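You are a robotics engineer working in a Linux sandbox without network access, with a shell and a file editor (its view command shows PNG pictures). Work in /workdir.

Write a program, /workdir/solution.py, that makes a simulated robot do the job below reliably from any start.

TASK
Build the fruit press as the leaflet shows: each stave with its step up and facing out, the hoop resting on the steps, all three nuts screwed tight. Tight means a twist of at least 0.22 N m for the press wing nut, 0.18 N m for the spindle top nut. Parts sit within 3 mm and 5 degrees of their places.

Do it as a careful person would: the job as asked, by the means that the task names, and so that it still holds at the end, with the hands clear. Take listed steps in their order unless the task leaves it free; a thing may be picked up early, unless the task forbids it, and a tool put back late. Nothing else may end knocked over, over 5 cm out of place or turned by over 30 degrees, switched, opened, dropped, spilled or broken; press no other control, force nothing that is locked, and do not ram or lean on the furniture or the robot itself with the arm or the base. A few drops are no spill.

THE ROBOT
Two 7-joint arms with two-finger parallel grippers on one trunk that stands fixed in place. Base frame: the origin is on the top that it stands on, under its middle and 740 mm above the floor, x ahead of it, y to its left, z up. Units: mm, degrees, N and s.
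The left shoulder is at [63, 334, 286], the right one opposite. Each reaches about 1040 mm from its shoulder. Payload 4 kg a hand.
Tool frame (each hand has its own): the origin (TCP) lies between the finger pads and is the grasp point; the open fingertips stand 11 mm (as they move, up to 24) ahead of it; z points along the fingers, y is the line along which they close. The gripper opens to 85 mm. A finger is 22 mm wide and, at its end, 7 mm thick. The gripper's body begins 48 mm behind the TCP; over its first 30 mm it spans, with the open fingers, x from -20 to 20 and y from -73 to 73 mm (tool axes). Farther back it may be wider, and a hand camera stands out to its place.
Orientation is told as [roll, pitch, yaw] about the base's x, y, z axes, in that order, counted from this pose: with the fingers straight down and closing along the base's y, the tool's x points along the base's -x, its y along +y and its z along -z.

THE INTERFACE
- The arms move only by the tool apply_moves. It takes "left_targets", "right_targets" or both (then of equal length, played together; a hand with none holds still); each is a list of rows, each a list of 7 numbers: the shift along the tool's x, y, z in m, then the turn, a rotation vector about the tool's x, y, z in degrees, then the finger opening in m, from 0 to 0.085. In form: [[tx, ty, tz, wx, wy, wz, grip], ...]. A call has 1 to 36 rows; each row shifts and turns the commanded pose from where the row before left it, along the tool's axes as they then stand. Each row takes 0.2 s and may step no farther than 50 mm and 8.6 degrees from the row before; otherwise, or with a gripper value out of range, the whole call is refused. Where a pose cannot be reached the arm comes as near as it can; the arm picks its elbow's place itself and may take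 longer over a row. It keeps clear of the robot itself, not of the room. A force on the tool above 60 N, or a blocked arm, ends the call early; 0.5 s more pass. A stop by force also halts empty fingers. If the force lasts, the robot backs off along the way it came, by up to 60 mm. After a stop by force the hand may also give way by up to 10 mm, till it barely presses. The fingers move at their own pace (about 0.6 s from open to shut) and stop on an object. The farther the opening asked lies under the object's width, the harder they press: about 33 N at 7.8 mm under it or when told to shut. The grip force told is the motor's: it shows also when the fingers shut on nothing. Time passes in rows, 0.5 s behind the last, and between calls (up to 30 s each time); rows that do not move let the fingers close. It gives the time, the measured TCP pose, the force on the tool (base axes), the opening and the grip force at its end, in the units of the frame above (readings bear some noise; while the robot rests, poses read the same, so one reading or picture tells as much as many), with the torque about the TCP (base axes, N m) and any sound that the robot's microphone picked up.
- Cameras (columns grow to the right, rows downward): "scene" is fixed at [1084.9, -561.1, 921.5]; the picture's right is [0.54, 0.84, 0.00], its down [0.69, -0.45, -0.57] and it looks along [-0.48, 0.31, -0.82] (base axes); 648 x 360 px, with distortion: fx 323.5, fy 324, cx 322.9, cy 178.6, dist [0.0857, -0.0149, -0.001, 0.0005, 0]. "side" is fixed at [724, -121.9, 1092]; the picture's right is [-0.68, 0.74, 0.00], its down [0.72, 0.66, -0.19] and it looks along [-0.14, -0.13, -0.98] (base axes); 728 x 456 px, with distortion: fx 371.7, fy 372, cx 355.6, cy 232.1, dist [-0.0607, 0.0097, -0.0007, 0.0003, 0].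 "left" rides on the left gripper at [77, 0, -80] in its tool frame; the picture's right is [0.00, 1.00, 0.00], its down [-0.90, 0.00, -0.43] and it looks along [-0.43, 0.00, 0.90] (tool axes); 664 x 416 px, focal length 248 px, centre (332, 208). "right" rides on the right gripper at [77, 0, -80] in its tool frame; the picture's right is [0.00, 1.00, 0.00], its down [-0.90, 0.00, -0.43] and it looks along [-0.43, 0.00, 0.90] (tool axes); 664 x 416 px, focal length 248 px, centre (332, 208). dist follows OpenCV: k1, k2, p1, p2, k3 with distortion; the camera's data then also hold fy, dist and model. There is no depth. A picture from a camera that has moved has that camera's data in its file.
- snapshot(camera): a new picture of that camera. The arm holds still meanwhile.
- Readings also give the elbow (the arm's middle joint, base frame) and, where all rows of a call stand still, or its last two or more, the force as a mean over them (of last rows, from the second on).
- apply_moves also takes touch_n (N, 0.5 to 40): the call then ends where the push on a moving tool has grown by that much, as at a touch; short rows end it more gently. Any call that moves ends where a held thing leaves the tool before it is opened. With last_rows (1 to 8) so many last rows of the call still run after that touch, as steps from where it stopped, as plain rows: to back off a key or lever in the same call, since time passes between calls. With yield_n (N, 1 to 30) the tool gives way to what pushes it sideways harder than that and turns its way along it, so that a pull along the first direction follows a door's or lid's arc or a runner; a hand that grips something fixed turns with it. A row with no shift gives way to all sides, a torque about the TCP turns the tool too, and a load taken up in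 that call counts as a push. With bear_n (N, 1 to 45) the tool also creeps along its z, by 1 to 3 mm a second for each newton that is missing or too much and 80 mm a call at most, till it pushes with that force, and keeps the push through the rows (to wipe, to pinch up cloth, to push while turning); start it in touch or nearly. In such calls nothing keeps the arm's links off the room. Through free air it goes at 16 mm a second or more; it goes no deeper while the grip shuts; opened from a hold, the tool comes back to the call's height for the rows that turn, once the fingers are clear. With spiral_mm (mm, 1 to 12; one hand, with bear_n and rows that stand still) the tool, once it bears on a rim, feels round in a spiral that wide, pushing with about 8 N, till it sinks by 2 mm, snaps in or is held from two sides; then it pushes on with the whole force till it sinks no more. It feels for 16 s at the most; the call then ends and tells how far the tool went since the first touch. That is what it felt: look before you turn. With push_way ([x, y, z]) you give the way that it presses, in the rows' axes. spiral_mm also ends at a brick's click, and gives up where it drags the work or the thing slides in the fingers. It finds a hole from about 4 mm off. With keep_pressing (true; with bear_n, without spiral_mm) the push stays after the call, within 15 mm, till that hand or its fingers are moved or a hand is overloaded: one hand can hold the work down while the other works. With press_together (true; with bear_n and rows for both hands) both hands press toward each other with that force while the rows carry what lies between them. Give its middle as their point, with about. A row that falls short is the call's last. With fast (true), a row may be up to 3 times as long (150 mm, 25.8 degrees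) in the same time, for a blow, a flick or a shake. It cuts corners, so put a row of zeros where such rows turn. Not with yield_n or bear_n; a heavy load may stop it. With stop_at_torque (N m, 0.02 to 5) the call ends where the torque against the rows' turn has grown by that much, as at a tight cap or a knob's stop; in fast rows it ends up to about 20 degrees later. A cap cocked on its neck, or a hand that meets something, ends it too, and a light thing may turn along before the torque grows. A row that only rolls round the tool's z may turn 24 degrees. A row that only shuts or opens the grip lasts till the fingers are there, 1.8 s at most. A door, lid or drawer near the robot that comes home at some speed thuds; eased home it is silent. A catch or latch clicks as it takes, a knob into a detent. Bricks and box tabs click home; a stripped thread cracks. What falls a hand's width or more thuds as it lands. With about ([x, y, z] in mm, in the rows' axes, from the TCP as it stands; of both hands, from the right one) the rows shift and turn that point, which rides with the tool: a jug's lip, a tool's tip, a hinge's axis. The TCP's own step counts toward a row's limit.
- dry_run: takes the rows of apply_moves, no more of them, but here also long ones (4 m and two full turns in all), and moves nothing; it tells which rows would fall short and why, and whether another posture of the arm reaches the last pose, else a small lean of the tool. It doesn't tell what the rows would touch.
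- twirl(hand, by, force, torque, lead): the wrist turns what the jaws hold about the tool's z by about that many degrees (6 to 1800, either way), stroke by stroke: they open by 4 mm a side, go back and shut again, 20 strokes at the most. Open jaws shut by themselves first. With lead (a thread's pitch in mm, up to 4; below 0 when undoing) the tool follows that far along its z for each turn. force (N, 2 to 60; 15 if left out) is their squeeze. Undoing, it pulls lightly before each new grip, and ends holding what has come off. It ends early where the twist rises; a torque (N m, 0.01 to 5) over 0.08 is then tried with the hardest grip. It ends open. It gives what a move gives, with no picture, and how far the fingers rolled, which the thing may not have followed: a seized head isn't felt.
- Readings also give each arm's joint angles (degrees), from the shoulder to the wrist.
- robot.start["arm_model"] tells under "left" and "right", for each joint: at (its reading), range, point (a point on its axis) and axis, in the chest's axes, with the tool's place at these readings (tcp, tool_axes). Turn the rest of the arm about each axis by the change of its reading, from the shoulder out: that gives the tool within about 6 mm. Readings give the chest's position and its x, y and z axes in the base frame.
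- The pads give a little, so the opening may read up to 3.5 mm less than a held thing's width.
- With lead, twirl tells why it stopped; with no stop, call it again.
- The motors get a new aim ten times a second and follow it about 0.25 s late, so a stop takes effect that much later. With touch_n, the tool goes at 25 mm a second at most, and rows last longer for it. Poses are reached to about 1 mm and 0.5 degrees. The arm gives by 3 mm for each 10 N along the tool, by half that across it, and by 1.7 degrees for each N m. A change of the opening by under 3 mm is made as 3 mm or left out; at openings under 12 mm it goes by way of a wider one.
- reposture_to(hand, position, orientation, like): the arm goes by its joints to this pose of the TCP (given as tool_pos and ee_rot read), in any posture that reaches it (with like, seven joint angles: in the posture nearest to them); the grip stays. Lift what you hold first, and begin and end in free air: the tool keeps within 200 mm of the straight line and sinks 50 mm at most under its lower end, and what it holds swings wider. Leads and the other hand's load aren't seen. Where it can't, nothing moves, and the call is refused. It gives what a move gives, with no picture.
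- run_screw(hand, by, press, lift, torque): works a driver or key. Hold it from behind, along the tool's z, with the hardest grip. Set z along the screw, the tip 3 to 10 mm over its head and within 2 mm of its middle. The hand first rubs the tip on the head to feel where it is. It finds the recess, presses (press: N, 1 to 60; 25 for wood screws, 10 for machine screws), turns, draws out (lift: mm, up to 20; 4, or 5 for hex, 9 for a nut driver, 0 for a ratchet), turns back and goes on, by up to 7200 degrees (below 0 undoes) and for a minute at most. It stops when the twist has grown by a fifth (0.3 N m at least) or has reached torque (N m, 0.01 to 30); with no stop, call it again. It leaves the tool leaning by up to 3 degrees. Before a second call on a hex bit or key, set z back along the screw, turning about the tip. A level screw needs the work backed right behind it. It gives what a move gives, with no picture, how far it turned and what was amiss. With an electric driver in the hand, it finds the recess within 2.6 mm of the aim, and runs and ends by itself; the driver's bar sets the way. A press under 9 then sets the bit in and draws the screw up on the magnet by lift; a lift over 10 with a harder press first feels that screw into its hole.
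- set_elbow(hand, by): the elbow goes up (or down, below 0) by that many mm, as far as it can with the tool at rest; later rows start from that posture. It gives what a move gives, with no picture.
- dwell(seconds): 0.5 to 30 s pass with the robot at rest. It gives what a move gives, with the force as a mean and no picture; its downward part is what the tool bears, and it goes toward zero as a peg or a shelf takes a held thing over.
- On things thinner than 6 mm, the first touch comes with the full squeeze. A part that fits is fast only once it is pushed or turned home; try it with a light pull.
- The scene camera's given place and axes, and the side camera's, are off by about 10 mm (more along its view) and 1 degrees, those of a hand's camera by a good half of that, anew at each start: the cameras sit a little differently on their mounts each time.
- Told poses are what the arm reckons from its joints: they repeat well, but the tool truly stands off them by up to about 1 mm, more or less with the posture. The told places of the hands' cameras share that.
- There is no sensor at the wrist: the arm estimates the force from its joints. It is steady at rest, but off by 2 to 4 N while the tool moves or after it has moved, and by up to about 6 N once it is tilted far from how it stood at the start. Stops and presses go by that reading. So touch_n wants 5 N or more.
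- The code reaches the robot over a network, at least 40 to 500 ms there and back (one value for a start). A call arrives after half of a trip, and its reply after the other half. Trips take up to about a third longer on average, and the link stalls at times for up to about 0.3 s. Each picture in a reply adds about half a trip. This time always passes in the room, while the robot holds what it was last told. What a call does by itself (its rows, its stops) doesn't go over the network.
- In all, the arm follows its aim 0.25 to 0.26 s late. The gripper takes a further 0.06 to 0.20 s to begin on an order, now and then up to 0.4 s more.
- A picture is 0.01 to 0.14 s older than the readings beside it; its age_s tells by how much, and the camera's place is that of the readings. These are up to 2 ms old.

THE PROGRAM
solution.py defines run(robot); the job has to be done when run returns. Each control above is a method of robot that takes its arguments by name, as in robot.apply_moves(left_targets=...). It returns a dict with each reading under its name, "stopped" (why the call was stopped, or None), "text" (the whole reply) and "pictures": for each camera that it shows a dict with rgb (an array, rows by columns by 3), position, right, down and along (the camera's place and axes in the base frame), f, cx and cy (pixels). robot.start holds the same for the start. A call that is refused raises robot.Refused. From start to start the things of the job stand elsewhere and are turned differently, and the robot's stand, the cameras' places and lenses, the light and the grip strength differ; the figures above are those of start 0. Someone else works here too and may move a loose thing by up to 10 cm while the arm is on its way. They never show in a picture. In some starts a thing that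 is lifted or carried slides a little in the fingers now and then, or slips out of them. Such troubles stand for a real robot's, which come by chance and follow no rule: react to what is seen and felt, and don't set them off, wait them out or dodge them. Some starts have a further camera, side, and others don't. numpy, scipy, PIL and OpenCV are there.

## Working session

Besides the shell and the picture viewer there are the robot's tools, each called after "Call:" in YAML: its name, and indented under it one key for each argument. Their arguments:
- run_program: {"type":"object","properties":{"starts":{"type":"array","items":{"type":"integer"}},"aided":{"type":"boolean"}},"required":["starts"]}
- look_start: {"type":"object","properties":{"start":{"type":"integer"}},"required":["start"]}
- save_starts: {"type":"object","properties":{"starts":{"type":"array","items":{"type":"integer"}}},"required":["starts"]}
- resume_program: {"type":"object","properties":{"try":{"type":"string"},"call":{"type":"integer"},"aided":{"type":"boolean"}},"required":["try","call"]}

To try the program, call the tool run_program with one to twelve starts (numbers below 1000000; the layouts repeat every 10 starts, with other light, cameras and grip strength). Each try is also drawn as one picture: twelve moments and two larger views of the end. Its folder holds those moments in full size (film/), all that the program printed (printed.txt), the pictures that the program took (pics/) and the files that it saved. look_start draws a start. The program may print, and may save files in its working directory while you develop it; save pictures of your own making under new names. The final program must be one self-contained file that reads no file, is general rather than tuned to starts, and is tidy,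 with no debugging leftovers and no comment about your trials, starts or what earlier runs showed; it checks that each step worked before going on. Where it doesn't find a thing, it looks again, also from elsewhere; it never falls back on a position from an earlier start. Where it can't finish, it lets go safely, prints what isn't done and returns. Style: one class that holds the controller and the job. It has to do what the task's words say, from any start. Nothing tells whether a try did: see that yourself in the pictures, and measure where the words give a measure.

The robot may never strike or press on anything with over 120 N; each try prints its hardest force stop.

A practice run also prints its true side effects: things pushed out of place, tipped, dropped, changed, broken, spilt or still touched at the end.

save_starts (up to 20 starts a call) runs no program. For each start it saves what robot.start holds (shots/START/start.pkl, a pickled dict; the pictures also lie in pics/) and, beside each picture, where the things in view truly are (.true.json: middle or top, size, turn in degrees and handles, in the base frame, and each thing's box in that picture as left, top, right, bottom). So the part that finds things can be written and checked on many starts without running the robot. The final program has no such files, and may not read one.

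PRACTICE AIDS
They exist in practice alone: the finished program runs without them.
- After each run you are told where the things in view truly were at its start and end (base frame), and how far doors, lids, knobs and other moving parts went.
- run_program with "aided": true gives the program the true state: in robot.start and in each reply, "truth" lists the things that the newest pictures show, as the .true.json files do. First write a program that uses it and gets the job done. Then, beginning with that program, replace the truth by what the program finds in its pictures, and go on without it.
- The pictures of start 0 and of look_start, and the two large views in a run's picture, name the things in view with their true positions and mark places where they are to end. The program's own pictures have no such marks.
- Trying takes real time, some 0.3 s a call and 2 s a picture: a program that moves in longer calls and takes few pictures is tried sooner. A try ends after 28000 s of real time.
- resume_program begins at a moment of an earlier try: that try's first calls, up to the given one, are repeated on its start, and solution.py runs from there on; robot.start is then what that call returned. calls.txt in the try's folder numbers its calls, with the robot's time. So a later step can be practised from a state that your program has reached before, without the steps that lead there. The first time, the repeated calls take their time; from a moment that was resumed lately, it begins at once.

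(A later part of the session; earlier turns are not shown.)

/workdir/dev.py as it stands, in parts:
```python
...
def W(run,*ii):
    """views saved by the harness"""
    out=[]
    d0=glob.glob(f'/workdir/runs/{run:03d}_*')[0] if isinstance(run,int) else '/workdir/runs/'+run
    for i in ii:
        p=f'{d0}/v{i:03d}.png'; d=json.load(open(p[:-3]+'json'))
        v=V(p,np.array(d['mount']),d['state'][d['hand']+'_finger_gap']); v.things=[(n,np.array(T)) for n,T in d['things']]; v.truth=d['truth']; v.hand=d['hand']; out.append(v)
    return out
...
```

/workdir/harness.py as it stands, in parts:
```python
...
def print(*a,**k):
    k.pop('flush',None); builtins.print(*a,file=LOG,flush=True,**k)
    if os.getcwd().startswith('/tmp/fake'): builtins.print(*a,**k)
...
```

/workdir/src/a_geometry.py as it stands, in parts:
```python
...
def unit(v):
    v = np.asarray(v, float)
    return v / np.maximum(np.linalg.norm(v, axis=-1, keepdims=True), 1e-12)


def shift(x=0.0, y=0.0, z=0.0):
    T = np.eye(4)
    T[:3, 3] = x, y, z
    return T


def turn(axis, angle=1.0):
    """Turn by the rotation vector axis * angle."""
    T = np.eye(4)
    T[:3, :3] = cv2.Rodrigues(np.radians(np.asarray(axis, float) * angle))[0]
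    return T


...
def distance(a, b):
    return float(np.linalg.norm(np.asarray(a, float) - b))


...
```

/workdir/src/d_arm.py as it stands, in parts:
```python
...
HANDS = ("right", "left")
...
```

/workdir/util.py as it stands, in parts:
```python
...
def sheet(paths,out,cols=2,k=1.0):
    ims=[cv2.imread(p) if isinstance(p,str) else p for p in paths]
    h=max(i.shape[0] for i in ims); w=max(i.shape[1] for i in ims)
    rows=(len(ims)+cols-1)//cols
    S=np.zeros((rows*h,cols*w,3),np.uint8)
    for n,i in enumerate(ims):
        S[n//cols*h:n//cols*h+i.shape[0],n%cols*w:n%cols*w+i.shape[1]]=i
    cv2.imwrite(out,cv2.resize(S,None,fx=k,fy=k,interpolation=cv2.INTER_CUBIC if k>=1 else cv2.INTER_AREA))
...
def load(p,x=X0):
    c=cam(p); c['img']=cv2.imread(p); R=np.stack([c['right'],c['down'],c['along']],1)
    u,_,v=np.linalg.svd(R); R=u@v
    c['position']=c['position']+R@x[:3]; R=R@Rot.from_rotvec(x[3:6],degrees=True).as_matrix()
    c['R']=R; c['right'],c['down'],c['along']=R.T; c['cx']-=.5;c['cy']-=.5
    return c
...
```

Call:
run_program:
  starts: [20,21,22,23,24,25,26,27,28,29]
  aided: true

```text
start 20: the program ran to its end; ended at 103 s after 56 calls; force stops 0; side effects: none; picture: runs/019_start20/film.png
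truly, at the start (base frame, mm): fruit press base middle [559.0, -186.0, 102.0], turned 5.0 degrees; slotted foot ring middle [828.0, -163.0, 17.0], turned 3.0 degrees; oak press stave middle [161.0, -260.0, 59.0], turned 0.0 degrees; oak press stave middle [213.0, -260.0, 59.0], turned 0.0 degrees; oak press stave middle [265.0, -260.0, 59.0], turned 0.0 degrees; oak press stave middle [317.0, -260.0, 59.0], turned 0.0 degrees; oak press stave middle [369.0, -260.0, 59.0], turned 0.0 degrees; oak press stave middle [161.0, -190.0, 59.0], turned 0.0 degrees; oak press stave middle [213.0, -190.0, 59.0], turned 0.0 degrees; oak press stave middle [265.0, -190.0, 59.0], turned 0.0 degrees; oak press stave middle [317.0, -190.0, 59.0], turned 0.0 degrees; oak press stave middle [369.0, -190.0, 59.0], turned 0.0 degrees; press basket hoop middle [776.0, -316.0, 21.0], turned 3.0 degrees; pressing plunger middle [932.0, -268.0, 54.0], turned 3.0 degrees; press beam with spindle middle [265.0, -118.0, 75.0], turned 0.0 degrees; press turning bar middle [265.0, -335.0, 24.0], turned 0.0 degrees
truly, at the end (base frame, mm): fruit press base middle [559.0, -186.0, 102.0], turned 5.0 degrees; slotted foot ring middle [828.0, -163.0, 17.0], turned 3.0 degrees; oak press stave middle [161.0, -260.0, 59.0], turned 0.0 degrees; oak press stave middle [213.0, -260.0, 59.0], turned 0.0 degrees; oak press stave middle [265.0, -260.0, 59.0], turned 0.0 degrees; oak press stave middle [317.0, -260.0, 59.0], turned 0.0 degrees; oak press stave middle [369.0, -260.0, 59.0], turned 0.0 degrees; oak press stave middle [161.0, -190.0, 59.0], turned 0.0 degrees; oak press stave middle [213.0, -190.0, 59.0], turned 0.0 degrees; oak press stave middle [265.0, -190.0, 59.0], turned 0.0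 degrees; oak press stave middle [317.0, -190.0, 59.0], turned 0.0 degrees; oak press stave middle [369.0, -190.0, 59.0], turned 0.0 degrees; press basket hoop middle [776.0, -316.0, 21.0], turned 3.0 degrees; pressing plunger middle [932.0, -268.0, 54.0], turned 3.0 degrees; press beam with spindle middle [265.0, -118.0, 75.0], turned 0.0 degrees; press turning bar middle [265.0, -335.0, 24.0], turned 0.0 degrees

start 21: the program ran to its end; ended at 102 s after 55 calls; force stops 0; side effects: none; picture: runs/019_start21/film.png
truly, at the start (base frame, mm): fruit press base middle [559.0, -176.0, 102.0], turned 3.0 degrees; slotted foot ring middle [835.0, -156.0, 17.0], turned -2.0 degrees; oak press stave middle [161.0, -260.0, 59.0], turned 0.0 degrees; oak press stave middle [213.0, -260.0, 59.0], turned 0.0 degrees; oak press stave middle [265.0, -260.0, 59.0], turned 0.0 degrees; oak press stave middle [317.0, -260.0, 59.0], turned 0.0 degrees; oak press stave middle [369.0, -260.0, 59.0], turned 0.0 degrees; oak press stave middle [161.0, -190.0, 59.0], turned 0.0 degrees; oak press stave middle [213.0, -190.0, 59.0], turned 0.0 degrees; oak press stave middle [265.0, -190.0, 59.0], turned 0.0 degrees; oak press stave middle [317.0, -190.0, 59.0], turned 0.0 degrees; oak press stave middle [369.0, -190.0, 59.0], turned 0.0 degrees; press basket hoop middle [789.0, -335.0, 21.0], turned 160.0 degrees; pressing plunger middle [929.0, -269.0, 54.0], turned -2.0 degrees; press beam with spindle middle [265.0, -118.0, 75.0], turned 0.0 degrees; press turning bar middle [197.0, -352.0, 14.0], turned -9.0 degrees
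truly, at the end (base frame, mm): fruit press base middle [559.0, -176.0, 102.0], turned 3.0 degrees; slotted foot ring middle [835.0, -156.0, 17.0], turned -2.0 degrees; oak press stave middle [161.0, -260.0, 59.0], turned 0.0 degrees; oak press stave middle [213.0, -260.0, 59.0], turned 0.0 degrees; oak press stave middle [265.0, -260.0, 59.0], turned 0.0 degrees; oak press stave middle [317.0, -260.0, 59.0], turned 0.0 degrees; oak press stave middle [369.0, -260.0, 59.0], turned 0.0 degrees; oak press stave middle [161.0, -190.0, 59.0], turned 0.0 degrees; oak press stave middle [213.0, -190.0, 59.0], turned 0.0 degrees; oak press stave middle [265.0, -190.0, 59.0], turned 0.0 degrees; oak press stave middle [317.0, -190.0, 59.0], turned 0.0 degrees; oak press stave middle [369.0, -190.0, 59.0], turned 0.0 degrees; press basket hoop middle [789.0, -335.0, 21.0], turned 160.0 degrees; pressing plunger middle [929.0, -269.0, 54.0], turned -2.0 degrees; press beam with spindle middle [265.0, -118.0, 75.0], turned 0.0 degrees; press turning bar middle [197.0, -352.0, 14.0], turned -9.0 degrees

start 22: the program ran to its end; ended at 72 s after 36 calls; force stops 0; side effects: none; picture: runs/019_start22/film.png
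truly, at the start (base frame, mm): fruit press base middle [563.0, -201.0, 102.0], turned -5.0 degrees; slotted foot ring middle [837.0, -150.0, 17.0], turned -2.0 degrees; oak press stave middle [158.0, -245.0, 59.0], turned 2.0 degrees; oak press stave middle [210.0, -243.0, 59.0], turned 2.0 degrees; oak press stave middle [262.0, -241.0, 59.0], turned 2.0 degrees; oak press stave middle [314.0, -239.0, 59.0], turned 2.0 degrees; oak press stave middle [366.0, -237.0, 59.0], turned 2.0 degrees; oak press stave middle [156.0, -175.0, 59.0], turned 2.0 degrees; oak press stave middle [208.0, -173.0, 59.0], turned 2.0 degrees; oak press stave middle [260.0, -171.0, 59.0], turned 2.0 degrees; oak press stave middle [312.0, -169.0, 59.0], turned 2.0 degrees; oak press stave middle [364.0, -167.0, 59.0], turned 2.0 degrees; press basket hoop middle [771.0, -298.0, 21.0], turned -2.0 degrees; pressing plunger middle [972.0, -346.0, 54.0], turned -5.0 degrees; press beam with spindle middle [257.0, -99.0, 75.0], turned 2.0 degrees; press turning bar middle [258.0, -350.0, 14.0], turned 36.0 degrees
truly, at the end (base frame, mm): fruit press base middle [563.0, -201.0, 102.0], turned -5.0 degrees; slotted foot ring middle [837.0, -150.0, 17.0], turned -2.0 degrees; oak press stave middle [158.0, -245.0, 59.0], turned 2.0 degrees; oak press stave middle [210.0, -243.0, 59.0], turned 2.0 degrees; oak press stave middle [262.0, -241.0, 59.0], turned 2.0 degrees; oak press stave middle [314.0, -239.0, 59.0], turned 2.0 degrees; oak press stave middle [366.0, -237.0, 59.0], turned 2.0 degrees; oak press stave middle [156.0, -175.0, 59.0], turned 2.0 degrees; oak press stave middle [208.0, -173.0, 59.0], turned 2.0 degrees; oak press stave middle [260.0, -171.0, 59.0], turned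 2.0 degrees; oak press stave middle [312.0, -169.0, 59.0], turned 2.0 degrees; oak press stave middle [364.0, -167.0, 59.0], turned 2.0 degrees; press basket hoop middle [771.0, -298.0, 21.0], turned -2.0 degrees; pressing plunger middle [972.0, -346.0, 54.0], turned -5.0 degrees; press beam with spindle middle [257.0, -99.0, 75.0], turned 2.0 degrees; press turning bar middle [258.0, -350.0, 14.0], turned 36.0 degrees

start 23: the program ran to its end; ended at 131 s after 56 calls; force stops 0; side effects: none; picture: runs/019_start23/film.png
truly, at the start (base frame, mm): fruit press base middle [554.0, -171.0, 102.0], turned -1.0 degrees; slotted foot ring middle [815.0, -147.0, 17.0], turned 0.0 degrees; oak press stave middle [159.0, -250.0, 59.0], turned -5.0 degrees; oak press stave middle [211.0, -254.0, 59.0], turned -5.0 degrees; oak press stave middle [263.0, -259.0, 59.0], turned -5.0 degrees; oak press stave middle [315.0, -263.0, 59.0], turned -5.0 degrees; oak press stave middle [367.0, -268.0, 59.0], turned -5.0 degrees; oak press stave middle [165.0, -180.0, 59.0], turned -5.0 degrees; oak press stave middle [217.0, -185.0, 59.0], turned -5.0 degrees; oak press stave middle [269.0, -189.0, 59.0], turned -5.0 degrees; oak press stave middle [321.0, -194.0, 59.0], turned -5.0 degrees; oak press stave middle [373.0, -198.0, 59.0], turned -5.0 degrees; press basket hoop middle [782.0, -354.0, 21.0], turned 14.0 degrees; pressing plunger middle [946.0, -342.0, 54.0], turned 96.0 degrees; press beam with spindle middle [275.0, -117.0, 75.0], turned -5.0 degrees; press turning bar middle [257.0, -334.0, 24.0], turned -5.0 degrees
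truly, at the end (base frame, mm): fruit press base middle [554.0, -171.0, 102.0], turned -1.0 degrees; slotted foot ring middle [815.0, -147.0, 17.0], turned 0.0 degrees; oak press stave middle [159.0, -250.0, 59.0], turned -5.0 degrees; oak press stave middle [211.0, -254.0, 59.0], turned -5.0 degrees; oak press stave middle [263.0, -259.0, 59.0], turned -5.0 degrees; oak press stave middle [315.0, -263.0, 59.0], turned -5.0 degrees; oak press stave middle [367.0, -268.0, 59.0], turned -5.0 degrees; oak press stave middle [165.0, -180.0, 59.0], turned -5.0 degrees; oak press stave middle [217.0, -185.0, 59.0], turned -5.0 degrees; oak press stave middle [269.0, -189.0, 59.0], turned -5.0 degrees; oak press stave middle [321.0, -194.0, 59.0], turned -5.0 degrees; oak press stave middle [373.0, -198.0, 59.0], turned -5.0 degrees; press basket hoop middle [782.0, -354.0, 21.0], turned 14.0 degrees; pressing plunger middle [946.0, -342.0, 54.0], turned 96.0 degrees; press beam with spindle middle [275.0, -117.0, 75.0], turned -5.0 degrees; press turning bar middle [257.0, -334.0, 24.0], turned -5.0 degrees

start 24: the program ran to its end; ended at 61 s after 35 calls; force stops 0; side effects: none; picture: runs/019_start24/film.png
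truly, at the start (base frame, mm): fruit press base middle [550.0, -180.0, 102.0], turned 0.0 degrees; slotted foot ring middle [833.0, -149.0, 17.0], turned 2.0 degrees; oak press stave middle [165.0, -264.0, 59.0], turned 2.0 degrees; oak press stave middle [217.0, -263.0, 59.0], turned 2.0 degrees; oak press stave middle [269.0, -261.0, 59.0], turned 2.0 degrees; oak press stave middle [321.0, -260.0, 59.0], turned 2.0 degrees; oak press stave middle [373.0, -258.0, 59.0], turned 2.0 degrees; oak press stave middle [163.0, -194.0, 59.0], turned 2.0 degrees; oak press stave middle [215.0, -193.0, 59.0], turned 2.0 degrees; oak press stave middle [267.0, -191.0, 59.0], turned 2.0 degrees; oak press stave middle [319.0, -190.0, 59.0], turned 2.0 degrees; oak press stave middle [371.0, -188.0, 59.0], turned 2.0 degrees; press basket hoop middle [718.0, -360.0, 18.0], turned -107.0 degrees; pressing plunger middle [935.0, -256.0, 54.0], turned 2.0 degrees; press beam with spindle middle [265.0, -119.0, 75.0], turned 2.0 degrees; press turning bar middle [249.0, -349.0, 20.0], turned -102.0 degrees
truly, at the end (base frame, mm): fruit press base middle [550.0, -180.0, 102.0], turned 0.0 degrees; slotted foot ring middle [833.0, -149.0, 17.0], turned 2.0 degrees; oak press stave middle [165.0, -264.0, 59.0], turned 2.0 degrees; oak press stave middle [217.0, -263.0, 59.0], turned 2.0 degrees; oak press stave middle [269.0, -261.0, 59.0], turned 2.0 degrees; oak press stave middle [321.0, -260.0, 59.0], turned 2.0 degrees; oak press stave middle [373.0, -258.0, 59.0], turned 2.0 degrees; oak press stave middle [163.0, -194.0, 59.0], turned 2.0 degrees; oak press stave middle [215.0, -193.0, 59.0], turned 2.0 degrees; oak press stave middle [267.0, -191.0, 59.0], turned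 2.0 degrees; oak press stave middle [319.0, -190.0, 59.0], turned 2.0 degrees; oak press stave middle [371.0, -188.0, 59.0], turned 2.0 degrees; press basket hoop middle [718.0, -360.0, 18.0], turned -107.0 degrees; pressing plunger middle [935.0, -256.0, 54.0], turned 2.0 degrees; press beam with spindle middle [265.0, -119.0, 75.0], turned 2.0 degrees; press turning bar middle [249.0, -349.0, 20.0], turned -102.0 degrees

start 25: the program ran to its end; ended at 108 s after 56 calls; force stops 0; side effects: none; picture: runs/019_start25/film.png
truly, at the start (base frame, mm): fruit press base middle [550.0, -180.0, 102.0], turned 0.0 degrees; slotted foot ring middle [825.0, -156.0, 17.0], turned 0.0 degrees; oak press stave middle [166.0, -255.0, 59.0], turned -1.0 degrees; oak press stave middle [218.0, -256.0, 59.0], turned -1.0 degrees; oak press stave middle [270.0, -257.0, 59.0], turned -1.0 degrees; oak press stave middle [322.0, -258.0, 59.0], turned -1.0 degrees; oak press stave middle [374.0, -259.0, 59.0], turned -1.0 degrees; oak press stave middle [167.0, -185.0, 59.0], turned -1.0 degrees; oak press stave middle [219.0, -186.0, 59.0], turned -1.0 degrees; oak press stave middle [271.0, -187.0, 59.0], turned -1.0 degrees; oak press stave middle [323.0, -188.0, 59.0], turned -1.0 degrees; oak press stave middle [375.0, -189.0, 59.0], turned -1.0 degrees; press basket hoop middle [683.0, -353.0, 18.0], turned 169.0 degrees; pressing plunger middle [827.0, -276.0, 54.0], turned -81.0 degrees; press beam with spindle middle [272.0, -115.0, 75.0], turned -1.0 degrees; press turning bar middle [323.0, -390.0, 14.0], turned 158.0 degrees
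truly, at the end (base frame, mm): fruit press base middle [550.0, -180.0, 102.0], turned 0.0 degrees; slotted foot ring middle [825.0, -156.0, 17.0], turned 0.0 degrees; oak press stave middle [166.0, -255.0, 59.0], turned -1.0 degrees; oak press stave middle [218.0, -256.0, 59.0], turned -1.0 degrees; oak press stave middle [270.0, -257.0, 59.0], turned -1.0 degrees; oak press stave middle [322.0, -258.0, 59.0], turned -1.0 degrees; oak press stave middle [374.0, -259.0, 59.0], turned -1.0 degrees; oak press stave middle [167.0, -185.0, 59.0], turned -1.0 degrees; oak press stave middle [219.0, -186.0, 59.0], turned -1.0 degrees; oak press stave middle [271.0, -187.0, 59.0], turned -1.0 degrees; oak press stave middle [323.0, -188.0, 59.0], turned -1.0 degrees; oak press stave middle [375.0, -189.0, 59.0], turned -1.0 degrees; press basket hoop middle [683.0, -353.0, 18.0], turned 169.0 degrees; pressing plunger middle [827.0, -276.0, 54.0], turned -81.0 degrees; press beam with spindle middle [272.0, -115.0, 75.0], turned -1.0 degrees; press turning bar middle [323.0, -390.0, 14.0], turned 158.0 degrees

start 26: the program ran to its end; ended at 108 s after 54 calls; force stops 0; side effects: none; picture: runs/019_start26/film.png
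truly, at the start (base frame, mm): fruit press base middle [376.0, 124.0, 102.0], turned 42.0 degrees; slotted foot ring middle [564.0, 338.0, 17.0], turned 41.0 degrees; oak press stave middle [126.0, -210.0, 59.0], turned 41.0 degrees; oak press stave middle [165.0, -175.0, 59.0], turned 41.0 degrees; oak press stave middle [204.0, -141.0, 59.0], turned 41.0 degrees; oak press stave middle [242.0, -106.0, 59.0], turned 41.0 degrees; oak press stave middle [281.0, -72.0, 59.0], turned 41.0 degrees; oak press stave middle [79.0, -157.0, 59.0], turned 41.0 degrees; oak press stave middle [118.0, -123.0, 59.0], turned 41.0 degrees; oak press stave middle [157.0, -89.0, 59.0], turned 41.0 degrees; oak press stave middle [196.0, -54.0, 59.0], turned 41.0 degrees; oak press stave middle [235.0, -20.0, 59.0], turned 41.0 degrees; press basket hoop middle [616.0, 158.0, 21.0], turned -136.0 degrees; pressing plunger middle [788.0, 326.0, 52.0], turned 126.0 degrees; press beam with spindle middle [109.0, -35.0, 75.0], turned 41.0 degrees; press turning bar middle [384.0, -151.0, 14.0], turned 42.0 degrees
truly, at the end (base frame, mm): fruit press base middle [376.0, 124.0, 102.0], turned 42.0 degrees; slotted foot ring middle [564.0, 338.0, 17.0], turned 41.0 degrees; oak press stave middle [126.0, -210.0, 59.0], turned 41.0 degrees; oak press stave middle [165.0, -175.0, 59.0], turned 41.0 degrees; oak press stave middle [204.0, -141.0, 59.0], turned 41.0 degrees; oak press stave middle [242.0, -106.0, 59.0], turned 41.0 degrees; oak press stave middle [281.0, -72.0, 59.0], turned 41.0 degrees; oak press stave middle [79.0, -157.0, 59.0], turned 41.0 degrees; oak press stave middle [118.0, -123.0, 59.0], turned 41.0 degrees; oak press stave middle [157.0, -89.0, 59.0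], turned 41.0 degrees; oak press stave middle [196.0, -54.0, 59.0], turned 41.0 degrees; oak press stave middle [235.0, -20.0, 59.0], turned 41.0 degrees; press basket hoop middle [616.0, 158.0, 21.0], turned -136.0 degrees; pressing plunger middle [788.0, 326.0, 52.0], turned 126.0 degrees; press beam with spindle middle [109.0, -35.0, 75.0], turned 41.0 degrees; press turning bar middle [384.0, -151.0, 14.0], turned 42.0 degrees

start 27: the program ran to its end; ended at 132 s after 55 calls; force stops 0; side effects: none; picture: runs/019_start27/film.png
truly, at the start (base frame, mm): fruit press base middle [549.0, -194.0, 102.0], turned -10.0 degrees; slotted foot ring middle [850.0, -171.0, 17.0], turned 169.0 degrees; oak press stave middle [164.0, -245.0, 59.0], turned -1.0 degrees; oak press stave middle [216.0, -245.0, 59.0], turned -1.0 degrees; oak press stave middle [268.0, -246.0, 59.0], turned -1.0 degrees; oak press stave middle [320.0, -246.0, 59.0], turned -1.0 degrees; oak press stave middle [372.0, -247.0, 59.0], turned -1.0 degrees; oak press stave middle [164.0, -175.0, 59.0], turned -1.0 degrees; oak press stave middle [216.0, -175.0, 59.0], turned -1.0 degrees; oak press stave middle [268.0, -176.0, 59.0], turned -1.0 degrees; oak press stave middle [320.0, -176.0, 59.0], turned -1.0 degrees; oak press stave middle [372.0, -177.0, 59.0], turned -1.0 degrees; press basket hoop middle [764.0, -324.0, 21.0], turned -1.0 degrees; pressing plunger middle [985.0, -341.0, 52.0], turned -64.0 degrees; press beam with spindle middle [269.0, -104.0, 75.0], turned -1.0 degrees; press turning bar middle [267.0, -321.0, 24.0], turned -1.0 degrees
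truly, at the end (base frame, mm): fruit press base middle [549.0, -194.0, 102.0], turned -10.0 degrees; slotted foot ring middle [850.0, -171.0, 17.0], turned 169.0 degrees; oak press stave middle [164.0, -245.0, 59.0], turned -1.0 degrees; oak press stave middle [216.0, -245.0, 59.0], turned -1.0 degrees; oak press stave middle [268.0, -246.0, 59.0], turned -1.0 degrees; oak press stave middle [320.0, -246.0, 59.0], turned -1.0 degrees; oak press stave middle [372.0, -247.0, 59.0], turned -1.0 degrees; oak press stave middle [164.0, -175.0, 59.0], turned -1.0 degrees; oak press stave middle [216.0, -175.0, 59.0], turned -1.0 degrees; oak press stave middle [268.0, -176.0, 59.0], turned -1.0 degrees; oak press stave middle [320.0, -176.0, 59.0], turned -1.0 degrees; oak press stave middle [372.0, -177.0, 59.0], turned -1.0 degrees; press basket hoop middle [764.0, -324.0, 21.0], turned -1.0 degrees; pressing plunger middle [985.0, -341.0, 52.0], turned -64.0 degrees; press beam with spindle middle [269.0, -104.0, 75.0], turned -1.0 degrees; press turning bar middle [267.0, -321.0, 24.0], turned -1.0 degrees

start 28: the program ran to its end; ended at 72 s after 36 calls; force stops 0; side effects: none; picture: runs/019_start28/film.png
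truly, at the start (base frame, mm): fruit press base middle [550.0, -180.0, 102.0], turned 0.0 degrees; slotted foot ring middle [874.0, -155.0, 17.0], turned 170.0 degrees; oak press stave middle [161.0, -260.0, 59.0], turned 0.0 degrees; oak press stave middle [213.0, -260.0, 59.0], turned 0.0 degrees; oak press stave middle [265.0, -260.0, 59.0], turned 0.0 degrees; oak press stave middle [317.0, -260.0, 59.0], turned 0.0 degrees; oak press stave middle [369.0, -260.0, 59.0], turned 0.0 degrees; oak press stave middle [161.0, -190.0, 59.0], turned 0.0 degrees; oak press stave middle [213.0, -190.0, 59.0], turned 0.0 degrees; oak press stave middle [265.0, -190.0, 59.0], turned 0.0 degrees; oak press stave middle [317.0, -190.0, 59.0], turned 0.0 degrees; oak press stave middle [369.0, -190.0, 59.0], turned 0.0 degrees; press basket hoop middle [753.0, -334.0, 21.0], turned -40.0 degrees; pressing plunger middle [984.0, -359.0, 52.0], turned 62.0 degrees; press beam with spindle middle [265.0, -118.0, 75.0], turned 0.0 degrees; press turning bar middle [237.0, -347.0, 20.0], turned -124.0 degrees
truly, at the end (base frame, mm): fruit press base middle [550.0, -180.0, 102.0], turned 0.0 degrees; slotted foot ring middle [874.0, -155.0, 17.0], turned 170.0 degrees; oak press stave middle [161.0, -260.0, 59.0], turned 0.0 degrees; oak press stave middle [213.0, -260.0, 59.0], turned 0.0 degrees; oak press stave middle [265.0, -260.0, 59.0], turned 0.0 degrees; oak press stave middle [317.0, -260.0, 59.0], turned 0.0 degrees; oak press stave middle [369.0, -260.0, 59.0], turned 0.0 degrees; oak press stave middle [161.0, -190.0, 59.0], turned 0.0 degrees; oak press stave middle [213.0, -190.0, 59.0], turned 0.0 degrees; oak press stave middle [265.0, -190.0, 59.0], turned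 0.0 degrees; oak press stave middle [317.0, -190.0, 59.0], turned 0.0 degrees; oak press stave middle [369.0, -190.0, 59.0], turned 0.0 degrees; press basket hoop middle [753.0, -334.0, 21.0], turned -40.0 degrees; pressing plunger middle [984.0, -359.0, 52.0], turned 62.0 degrees; press beam with spindle middle [265.0, -118.0, 75.0], turned 0.0 degrees; press turning bar middle [237.0, -347.0, 20.0], turned -124.0 degrees

start 29: the program ran to its end; ended at 92 s after 54 calls; force stops 0; side effects: none; picture: runs/019_start29/film.png
truly, at the start (base frame, mm): fruit press base middle [374.0, 122.0, 102.0], turned 44.0 degrees; slotted foot ring middle [552.0, 332.0, 17.0], turned 45.0 degrees; oak press stave middle [151.0, -218.0, 59.0], turned 46.0 degrees; oak press stave middle [188.0, -180.0, 59.0], turned 46.0 degrees; oak press stave middle [224.0, -143.0, 59.0], turned 46.0 degrees; oak press stave middle [260.0, -106.0, 59.0], turned 46.0 degrees; oak press stave middle [297.0, -69.0, 59.0], turned 46.0 degrees; oak press stave middle [101.0, -169.0, 59.0], turned 46.0 degrees; oak press stave middle [137.0, -132.0, 59.0], turned 46.0 degrees; oak press stave middle [174.0, -94.0, 59.0], turned 46.0 degrees; oak press stave middle [210.0, -57.0, 59.0], turned 46.0 degrees; oak press stave middle [246.0, -20.0, 59.0], turned 46.0 degrees; press basket hoop middle [616.0, 183.0, 21.0], turned 45.0 degrees; pressing plunger middle [747.0, 371.0, 51.0], turned 47.0 degrees; press beam with spindle middle [122.0, -44.0, 75.0], turned 46.0 degrees; press turning bar middle [298.0, -217.0, 14.0], turned 56.0 degrees
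truly, at the end (base frame, mm): fruit press base middle [374.0, 122.0, 102.0], turned 44.0 degrees; slotted foot ring middle [552.0, 332.0, 17.0], turned 45.0 degrees; oak press stave middle [151.0, -218.0, 59.0], turned 46.0 degrees; oak press stave middle [188.0, -180.0, 59.0], turned 46.0 degrees; oak press stave middle [224.0, -143.0, 59.0], turned 46.0 degrees; oak press stave middle [260.0, -106.0, 59.0], turned 46.0 degrees; oak press stave middle [297.0, -69.0, 59.0], turned 46.0 degrees; oak press stave middle [101.0, -169.0, 59.0], turned 46.0 degrees; oak press stave middle [137.0, -132.0, 59.0], turned 46.0 degrees; oak press stave middle [174.0, -94.0, 59.0], turned 46.0 degrees; oak press stave middle [210.0, -57.0, 59.0], turned 46.0 degrees; oak press stave middle [246.0, -20.0, 59.0], turned 46.0 degrees; press basket hoop middle [616.0, 183.0, 21.0], turned 45.0 degrees; pressing plunger middle [747.0, 371.0, 51.0], turned 47.0 degrees; press beam with spindle middle [122.0, -44.0, 75.0], turned 46.0 degrees; press turning bar middle [298.0, -217.0, 14.0], turned 56.0 degrees
```

```bash
cd /workdir; ls runs; for r in runs/*_start2?; do echo $r $(grep -c snap $r/log.txt) $(grep -E ">>|SKIP" $r/log.txt | cut -c1-150) $(tail -1 $r/log.txt|cut -c1-50) $(stat -c %y $r/v000.png | cut -c12-19); done
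```

```text
002_start0
003_start0
004_start0
005_start0
006_start0
007_start0
008_start0
009_start0
010_start0
011_start0
012_start0
013_start0
014_start0
015_start0
016_start0
017_start0
018_start0
019_start20
019_start21
019_start22
019_start23
019_start24
019_start25
019_start26
019_start27
019_start28
019_start29
runs/019_start20 24 real 92.47728419303894 02:27:39
runs/019_start21 24 real 90.47426915168762 02:27:23
runs/019_start22 15 real 63.74212431907654 02:27:23
runs/019_start23 24 real 109.30216360092163 02:27:39
runs/019_start24 15 real 55.85394835472107 02:27:23
runs/019_start25 24 real 96.00072765350342 02:27:21
runs/019_start26 24 real 94.73723125457764 02:27:36
runs/019_start27 24 real 108.82799100875854 02:27:54
runs/019_start28 15 real 62.161381483078 02:27:54
runs/019_start29 24 real 84.15114092826843 02:27:34
```

```bash
cd /workdir && python - <<'E'
from util import *
sheet([f'runs/019_start22/v{i:03d}.png' for i in range(12)],'v/a.png',3,.9)
E
```

```text
(no output)
```

View /workdir/v/a.png

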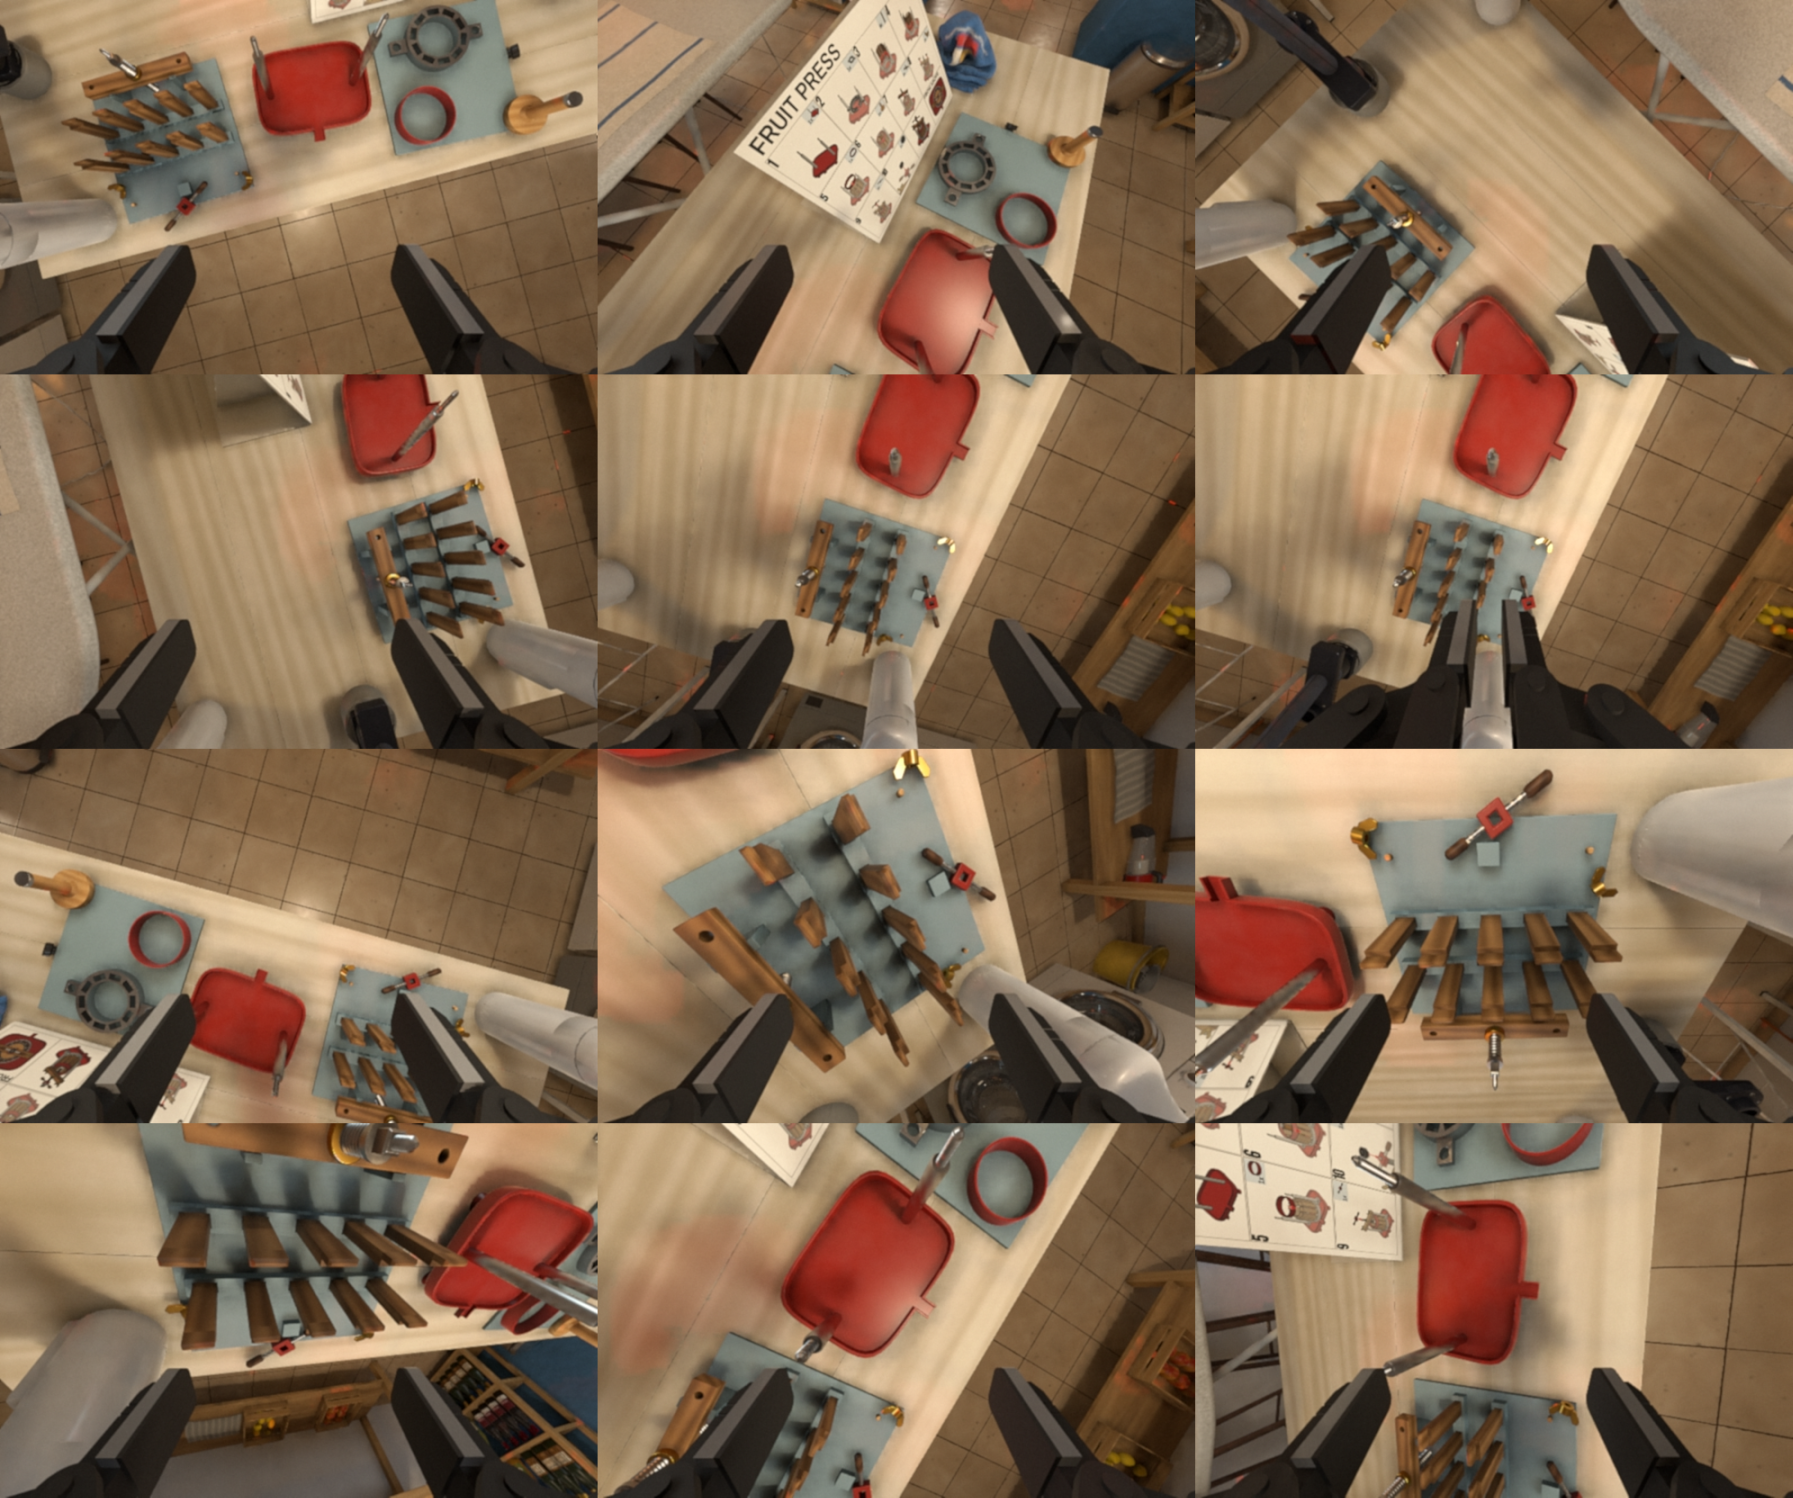

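```bash
cd /workdir && cat > t10.py <<'E'
from dev import *
def features(view):
    sift=cv2.SIFT_create(1500,contrastThreshold=0.01,enable_precise_upscale=True)
    keys,marks=sift.detectAndCompute(cv2.cvtColor(view.rgb,cv2.COLOR_RGB2GRAY),cv2.erode(view.free,np.ones((9,9))))
    return unit(np.c_[(cv2.KeyPoint_convert(keys)-view.centre)/view.focal,np.ones(len(keys))]),marks
def calibrate(views,F,pr=False):
    pairs=[(i,j,*F[i][0][a.queryIdx],*F[j][0][a.trainIdx]) for i,j in combinations(range(len(views)),2) if distance(views[i].told[:3,3],views[j].told[:3,3])>20
           for a,b in cv2.BFMatcher().knnMatch(F[i][1],F[j][1],k=2) if a.distance<0.72*b.distance]
    pairs=np.array(pairs); told=np.array([v.told for v in views])
    def mount(x): return shift(*x[:3])@turn(x[3:])
    def misses(x,pairs):
        A,B=((told@mount(x))[pairs[:,k].astype(int)] for k in (0,1))
        a,b=(np.einsum('nij,nj->ni',T[:,:3,:3],r) for T,r in ((A,pairs[:,2:5]),(B,pairs[:,5:])))
        base=unit((B-A)[:,:3,3]); na,nb=np.cross(base,a),np.cross(base,b)
        return views[0].focal[0]*(na*b).sum(1)/np.sqrt((na**2+nb**2).sum(1))
    x=np.zeros(6)
    for limit,scale in ((15,3),(5,1),(2,.5),(1.5,.4)):
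        near=pairs[np.abs(misses(x,pairs))<limit]
        r=least_squares(lambda x:np.r_[misses(x,near),x*(.05,.05,.05,.4,.4,.4)],x,loss='cauchy',f_scale=scale); x=r.x
    return x,len(near),np.median(np.abs(misses(x,near)))
if __name__=='__main__':
    out={}
    for s in range(20,30):
        n=len(glob.glob(f'runs/019_start{s}/v*.png')); vs=[]
        for i in range(n):
            d=json.load(open(f'runs/019_start{s}/v{i:03d}.json'))
            if d['hand']!='scene': vs+=W(f'019_start{s}',i)
        for h in HANDS:
            v=[x for x in vs if x.hand==h]
            if not v: continue
            t=time.time(); F=[features(x) for x in v]
            x,n,m=calibrate(v,F); out[s,h]=x; print(s,h[0],len(v),x,n,round(m,2),round(time.time()-t,1))
            k=[0,1,2,3,4,6]; y,n,m=calibrate([v[i] for i in k],[F[i] for i in k]); print('     high',y-x,n)
            k=[i for i in range(len(v)) if i>6]
            if len(k)>4: y,n,m=calibrate([v[i] for i in k],[F[i] for i in k]); print('     mid ',y-x,n)
    pickle.dump(out,open('mounts19.pkl','wb'))
E
python t10.py
```

```text
20 r 14 [-5.92  3.81 17.19  0.32 -0.58 -0.02] 499 0.26 1.7
     high [-0.75 -3.2   0.75 -0.37  0.02 -0.16] 181
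     mid  [-4.24  0.17  2.25 -0.71  0.44  0.76] 56
20 l 9 [ 3.01  3.8   2.62  0.62 -0.13 -0.19] 181 0.32 1.0
     high [-0.59  0.05 -0.21  0.02  0.06  0.02] 81
21 r 14 [ 2.06 -0.29 10.27 -0.42  0.08  0.33] 422 0.42 1.5
     high [-0.19 -0.02  0.12 -0.   -0.04  0.06] 123
     mid  [ 2.01  5.38 -0.72  0.6  -0.21  0.04] 89
21 l 9 [-1.53 -2.53 -0.65  0.26  0.15  0.04] 1009 0.11 0.9
     high [-0.09  0.04  0.59  0.    0.01  0.  ] 660
22 r 14 [-0.26  0.26 22.02  0.28  0.42  0.1 ] 513 0.32 1.8
     high [ 1.92  0.15  2.09  0.   -0.16 -0.2 ] 186
     mid  [  3.64  -6.3  -16.18  -0.82  -0.41   0.27] 49
23 r 14 [-7.96  0.38  5.5   0.07  0.51  0.  ] 464 0.32 1.7
     high [ 0.12 -0.08  1.61 -0.   -0.03 -0.06] 147
     mid  [-2.7  -0.29  0.2  -0.02  0.42  0.01] 67
23 l 9 [ 2.37 -6.22 -6.9   0.19 -0.3  -0.17] 424 0.26 0.7
     high [ 0.45 -0.51 -0.23 -0.08 -0.06 -0.03] 247
24 r 14 [ 7.06  0.55  7.66 -0.12  0.22 -0.8 ] 604 0.27 1.8
     high [ 0.37  0.01 -1.46 -0.   -0.06 -0.13] 184
     mid  [-1.31  1.14 -1.33  0.04  0.2   0.11] 111
25 r 14 [ 1.42 -0.12 -2.67  0.16 -0.12 -0.13] 501 0.27 1.1
     high [-0.09  0.    2.66 -0.01 -0.    0.01] 144
     mid  [ 6.47 13.   -4.83  1.58 -0.8   0.  ] 76
25 l 9 [ 2.95 -0.06 -3.81 -0.22 -0.17  0.07] 669 0.15 0.7
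     high [ 0.01 -0.13  0.12 -0.02  0.   -0.01] 417
26 r 12 [-1.27  6.39  5.73  0.25 -0.43  0.17] 626 0.21 1.1
     high [-0.05  0.05  0.17  0.01  0.    0.  ] 234
     mid  [ -3.22 -23.82  -3.12  -0.22  -0.35  -2.65] 19
26 l 11 [-0.19  4.82 -5.99 -0.25 -0.3  -0.12] 1083 0.15 1.4
     high [ 0.03  0.07  0.07  0.01 -0.    0.01] 532
27 r 14 [-2.01 -0.49  1.56  0.72 -0.28 -0.02] 449 0.34 1.0
     high [-1.46 -0.11  2.26 -0.01  0.05 -0.01] 141
     mid  [ 0.22 -1.9   3.31 -0.12 -0.16  0.04] 37
27 l 9 [ 0.93  3.85 13.2  -0.28  0.39 -0.4 ] 504 0.35 0.8
     high [-0.25  0.01  0.46 -0.    0.03  0.06] 311
28 r 14 [-4.79  6.2   2.9   0.01  0.39 -0.25] 430 0.29 1.5
     high [-2.08 -5.89 -1.08 -0.67  0.14 -0.16] 140
     mid  [-1.76 -0.32  1.88 -0.1   0.25  0.15] 50
29 r 12 [-0.89  2.23 23.94  0.37  0.14 -0.21] 655 0.24 1.3
     high [-0.08 -0.53 -0.6  -0.03 -0.    0.08] 208
     mid  [ 9.74  5.09 -7.03  0.61 -1.44  0.12] 36
29 l 11 [-1.3   0.13 -4.08 -0.28  0.26  0.15] 571 0.25 0.9
     high [ 0.02 -0.21  0.74 -0.    0.01  0.02] 174
```

```bash
cd /workdir && python - <<'E'
from util import *
ims=[]
for s in (22,25,27):
  for i in (4,5):
    im=cv2.imread(f'runs/019_start{s}/v{i:03d}.png')[216:,60:604]
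    ims.append(cv2.resize((255*(im/255.)**.6).astype('u1'),None,fx=1.8,fy=1.8,interpolation=cv2.INTER_CUBIC))
sheet(ims,'v/a.png',2)
E
```

```text
(no output)
```

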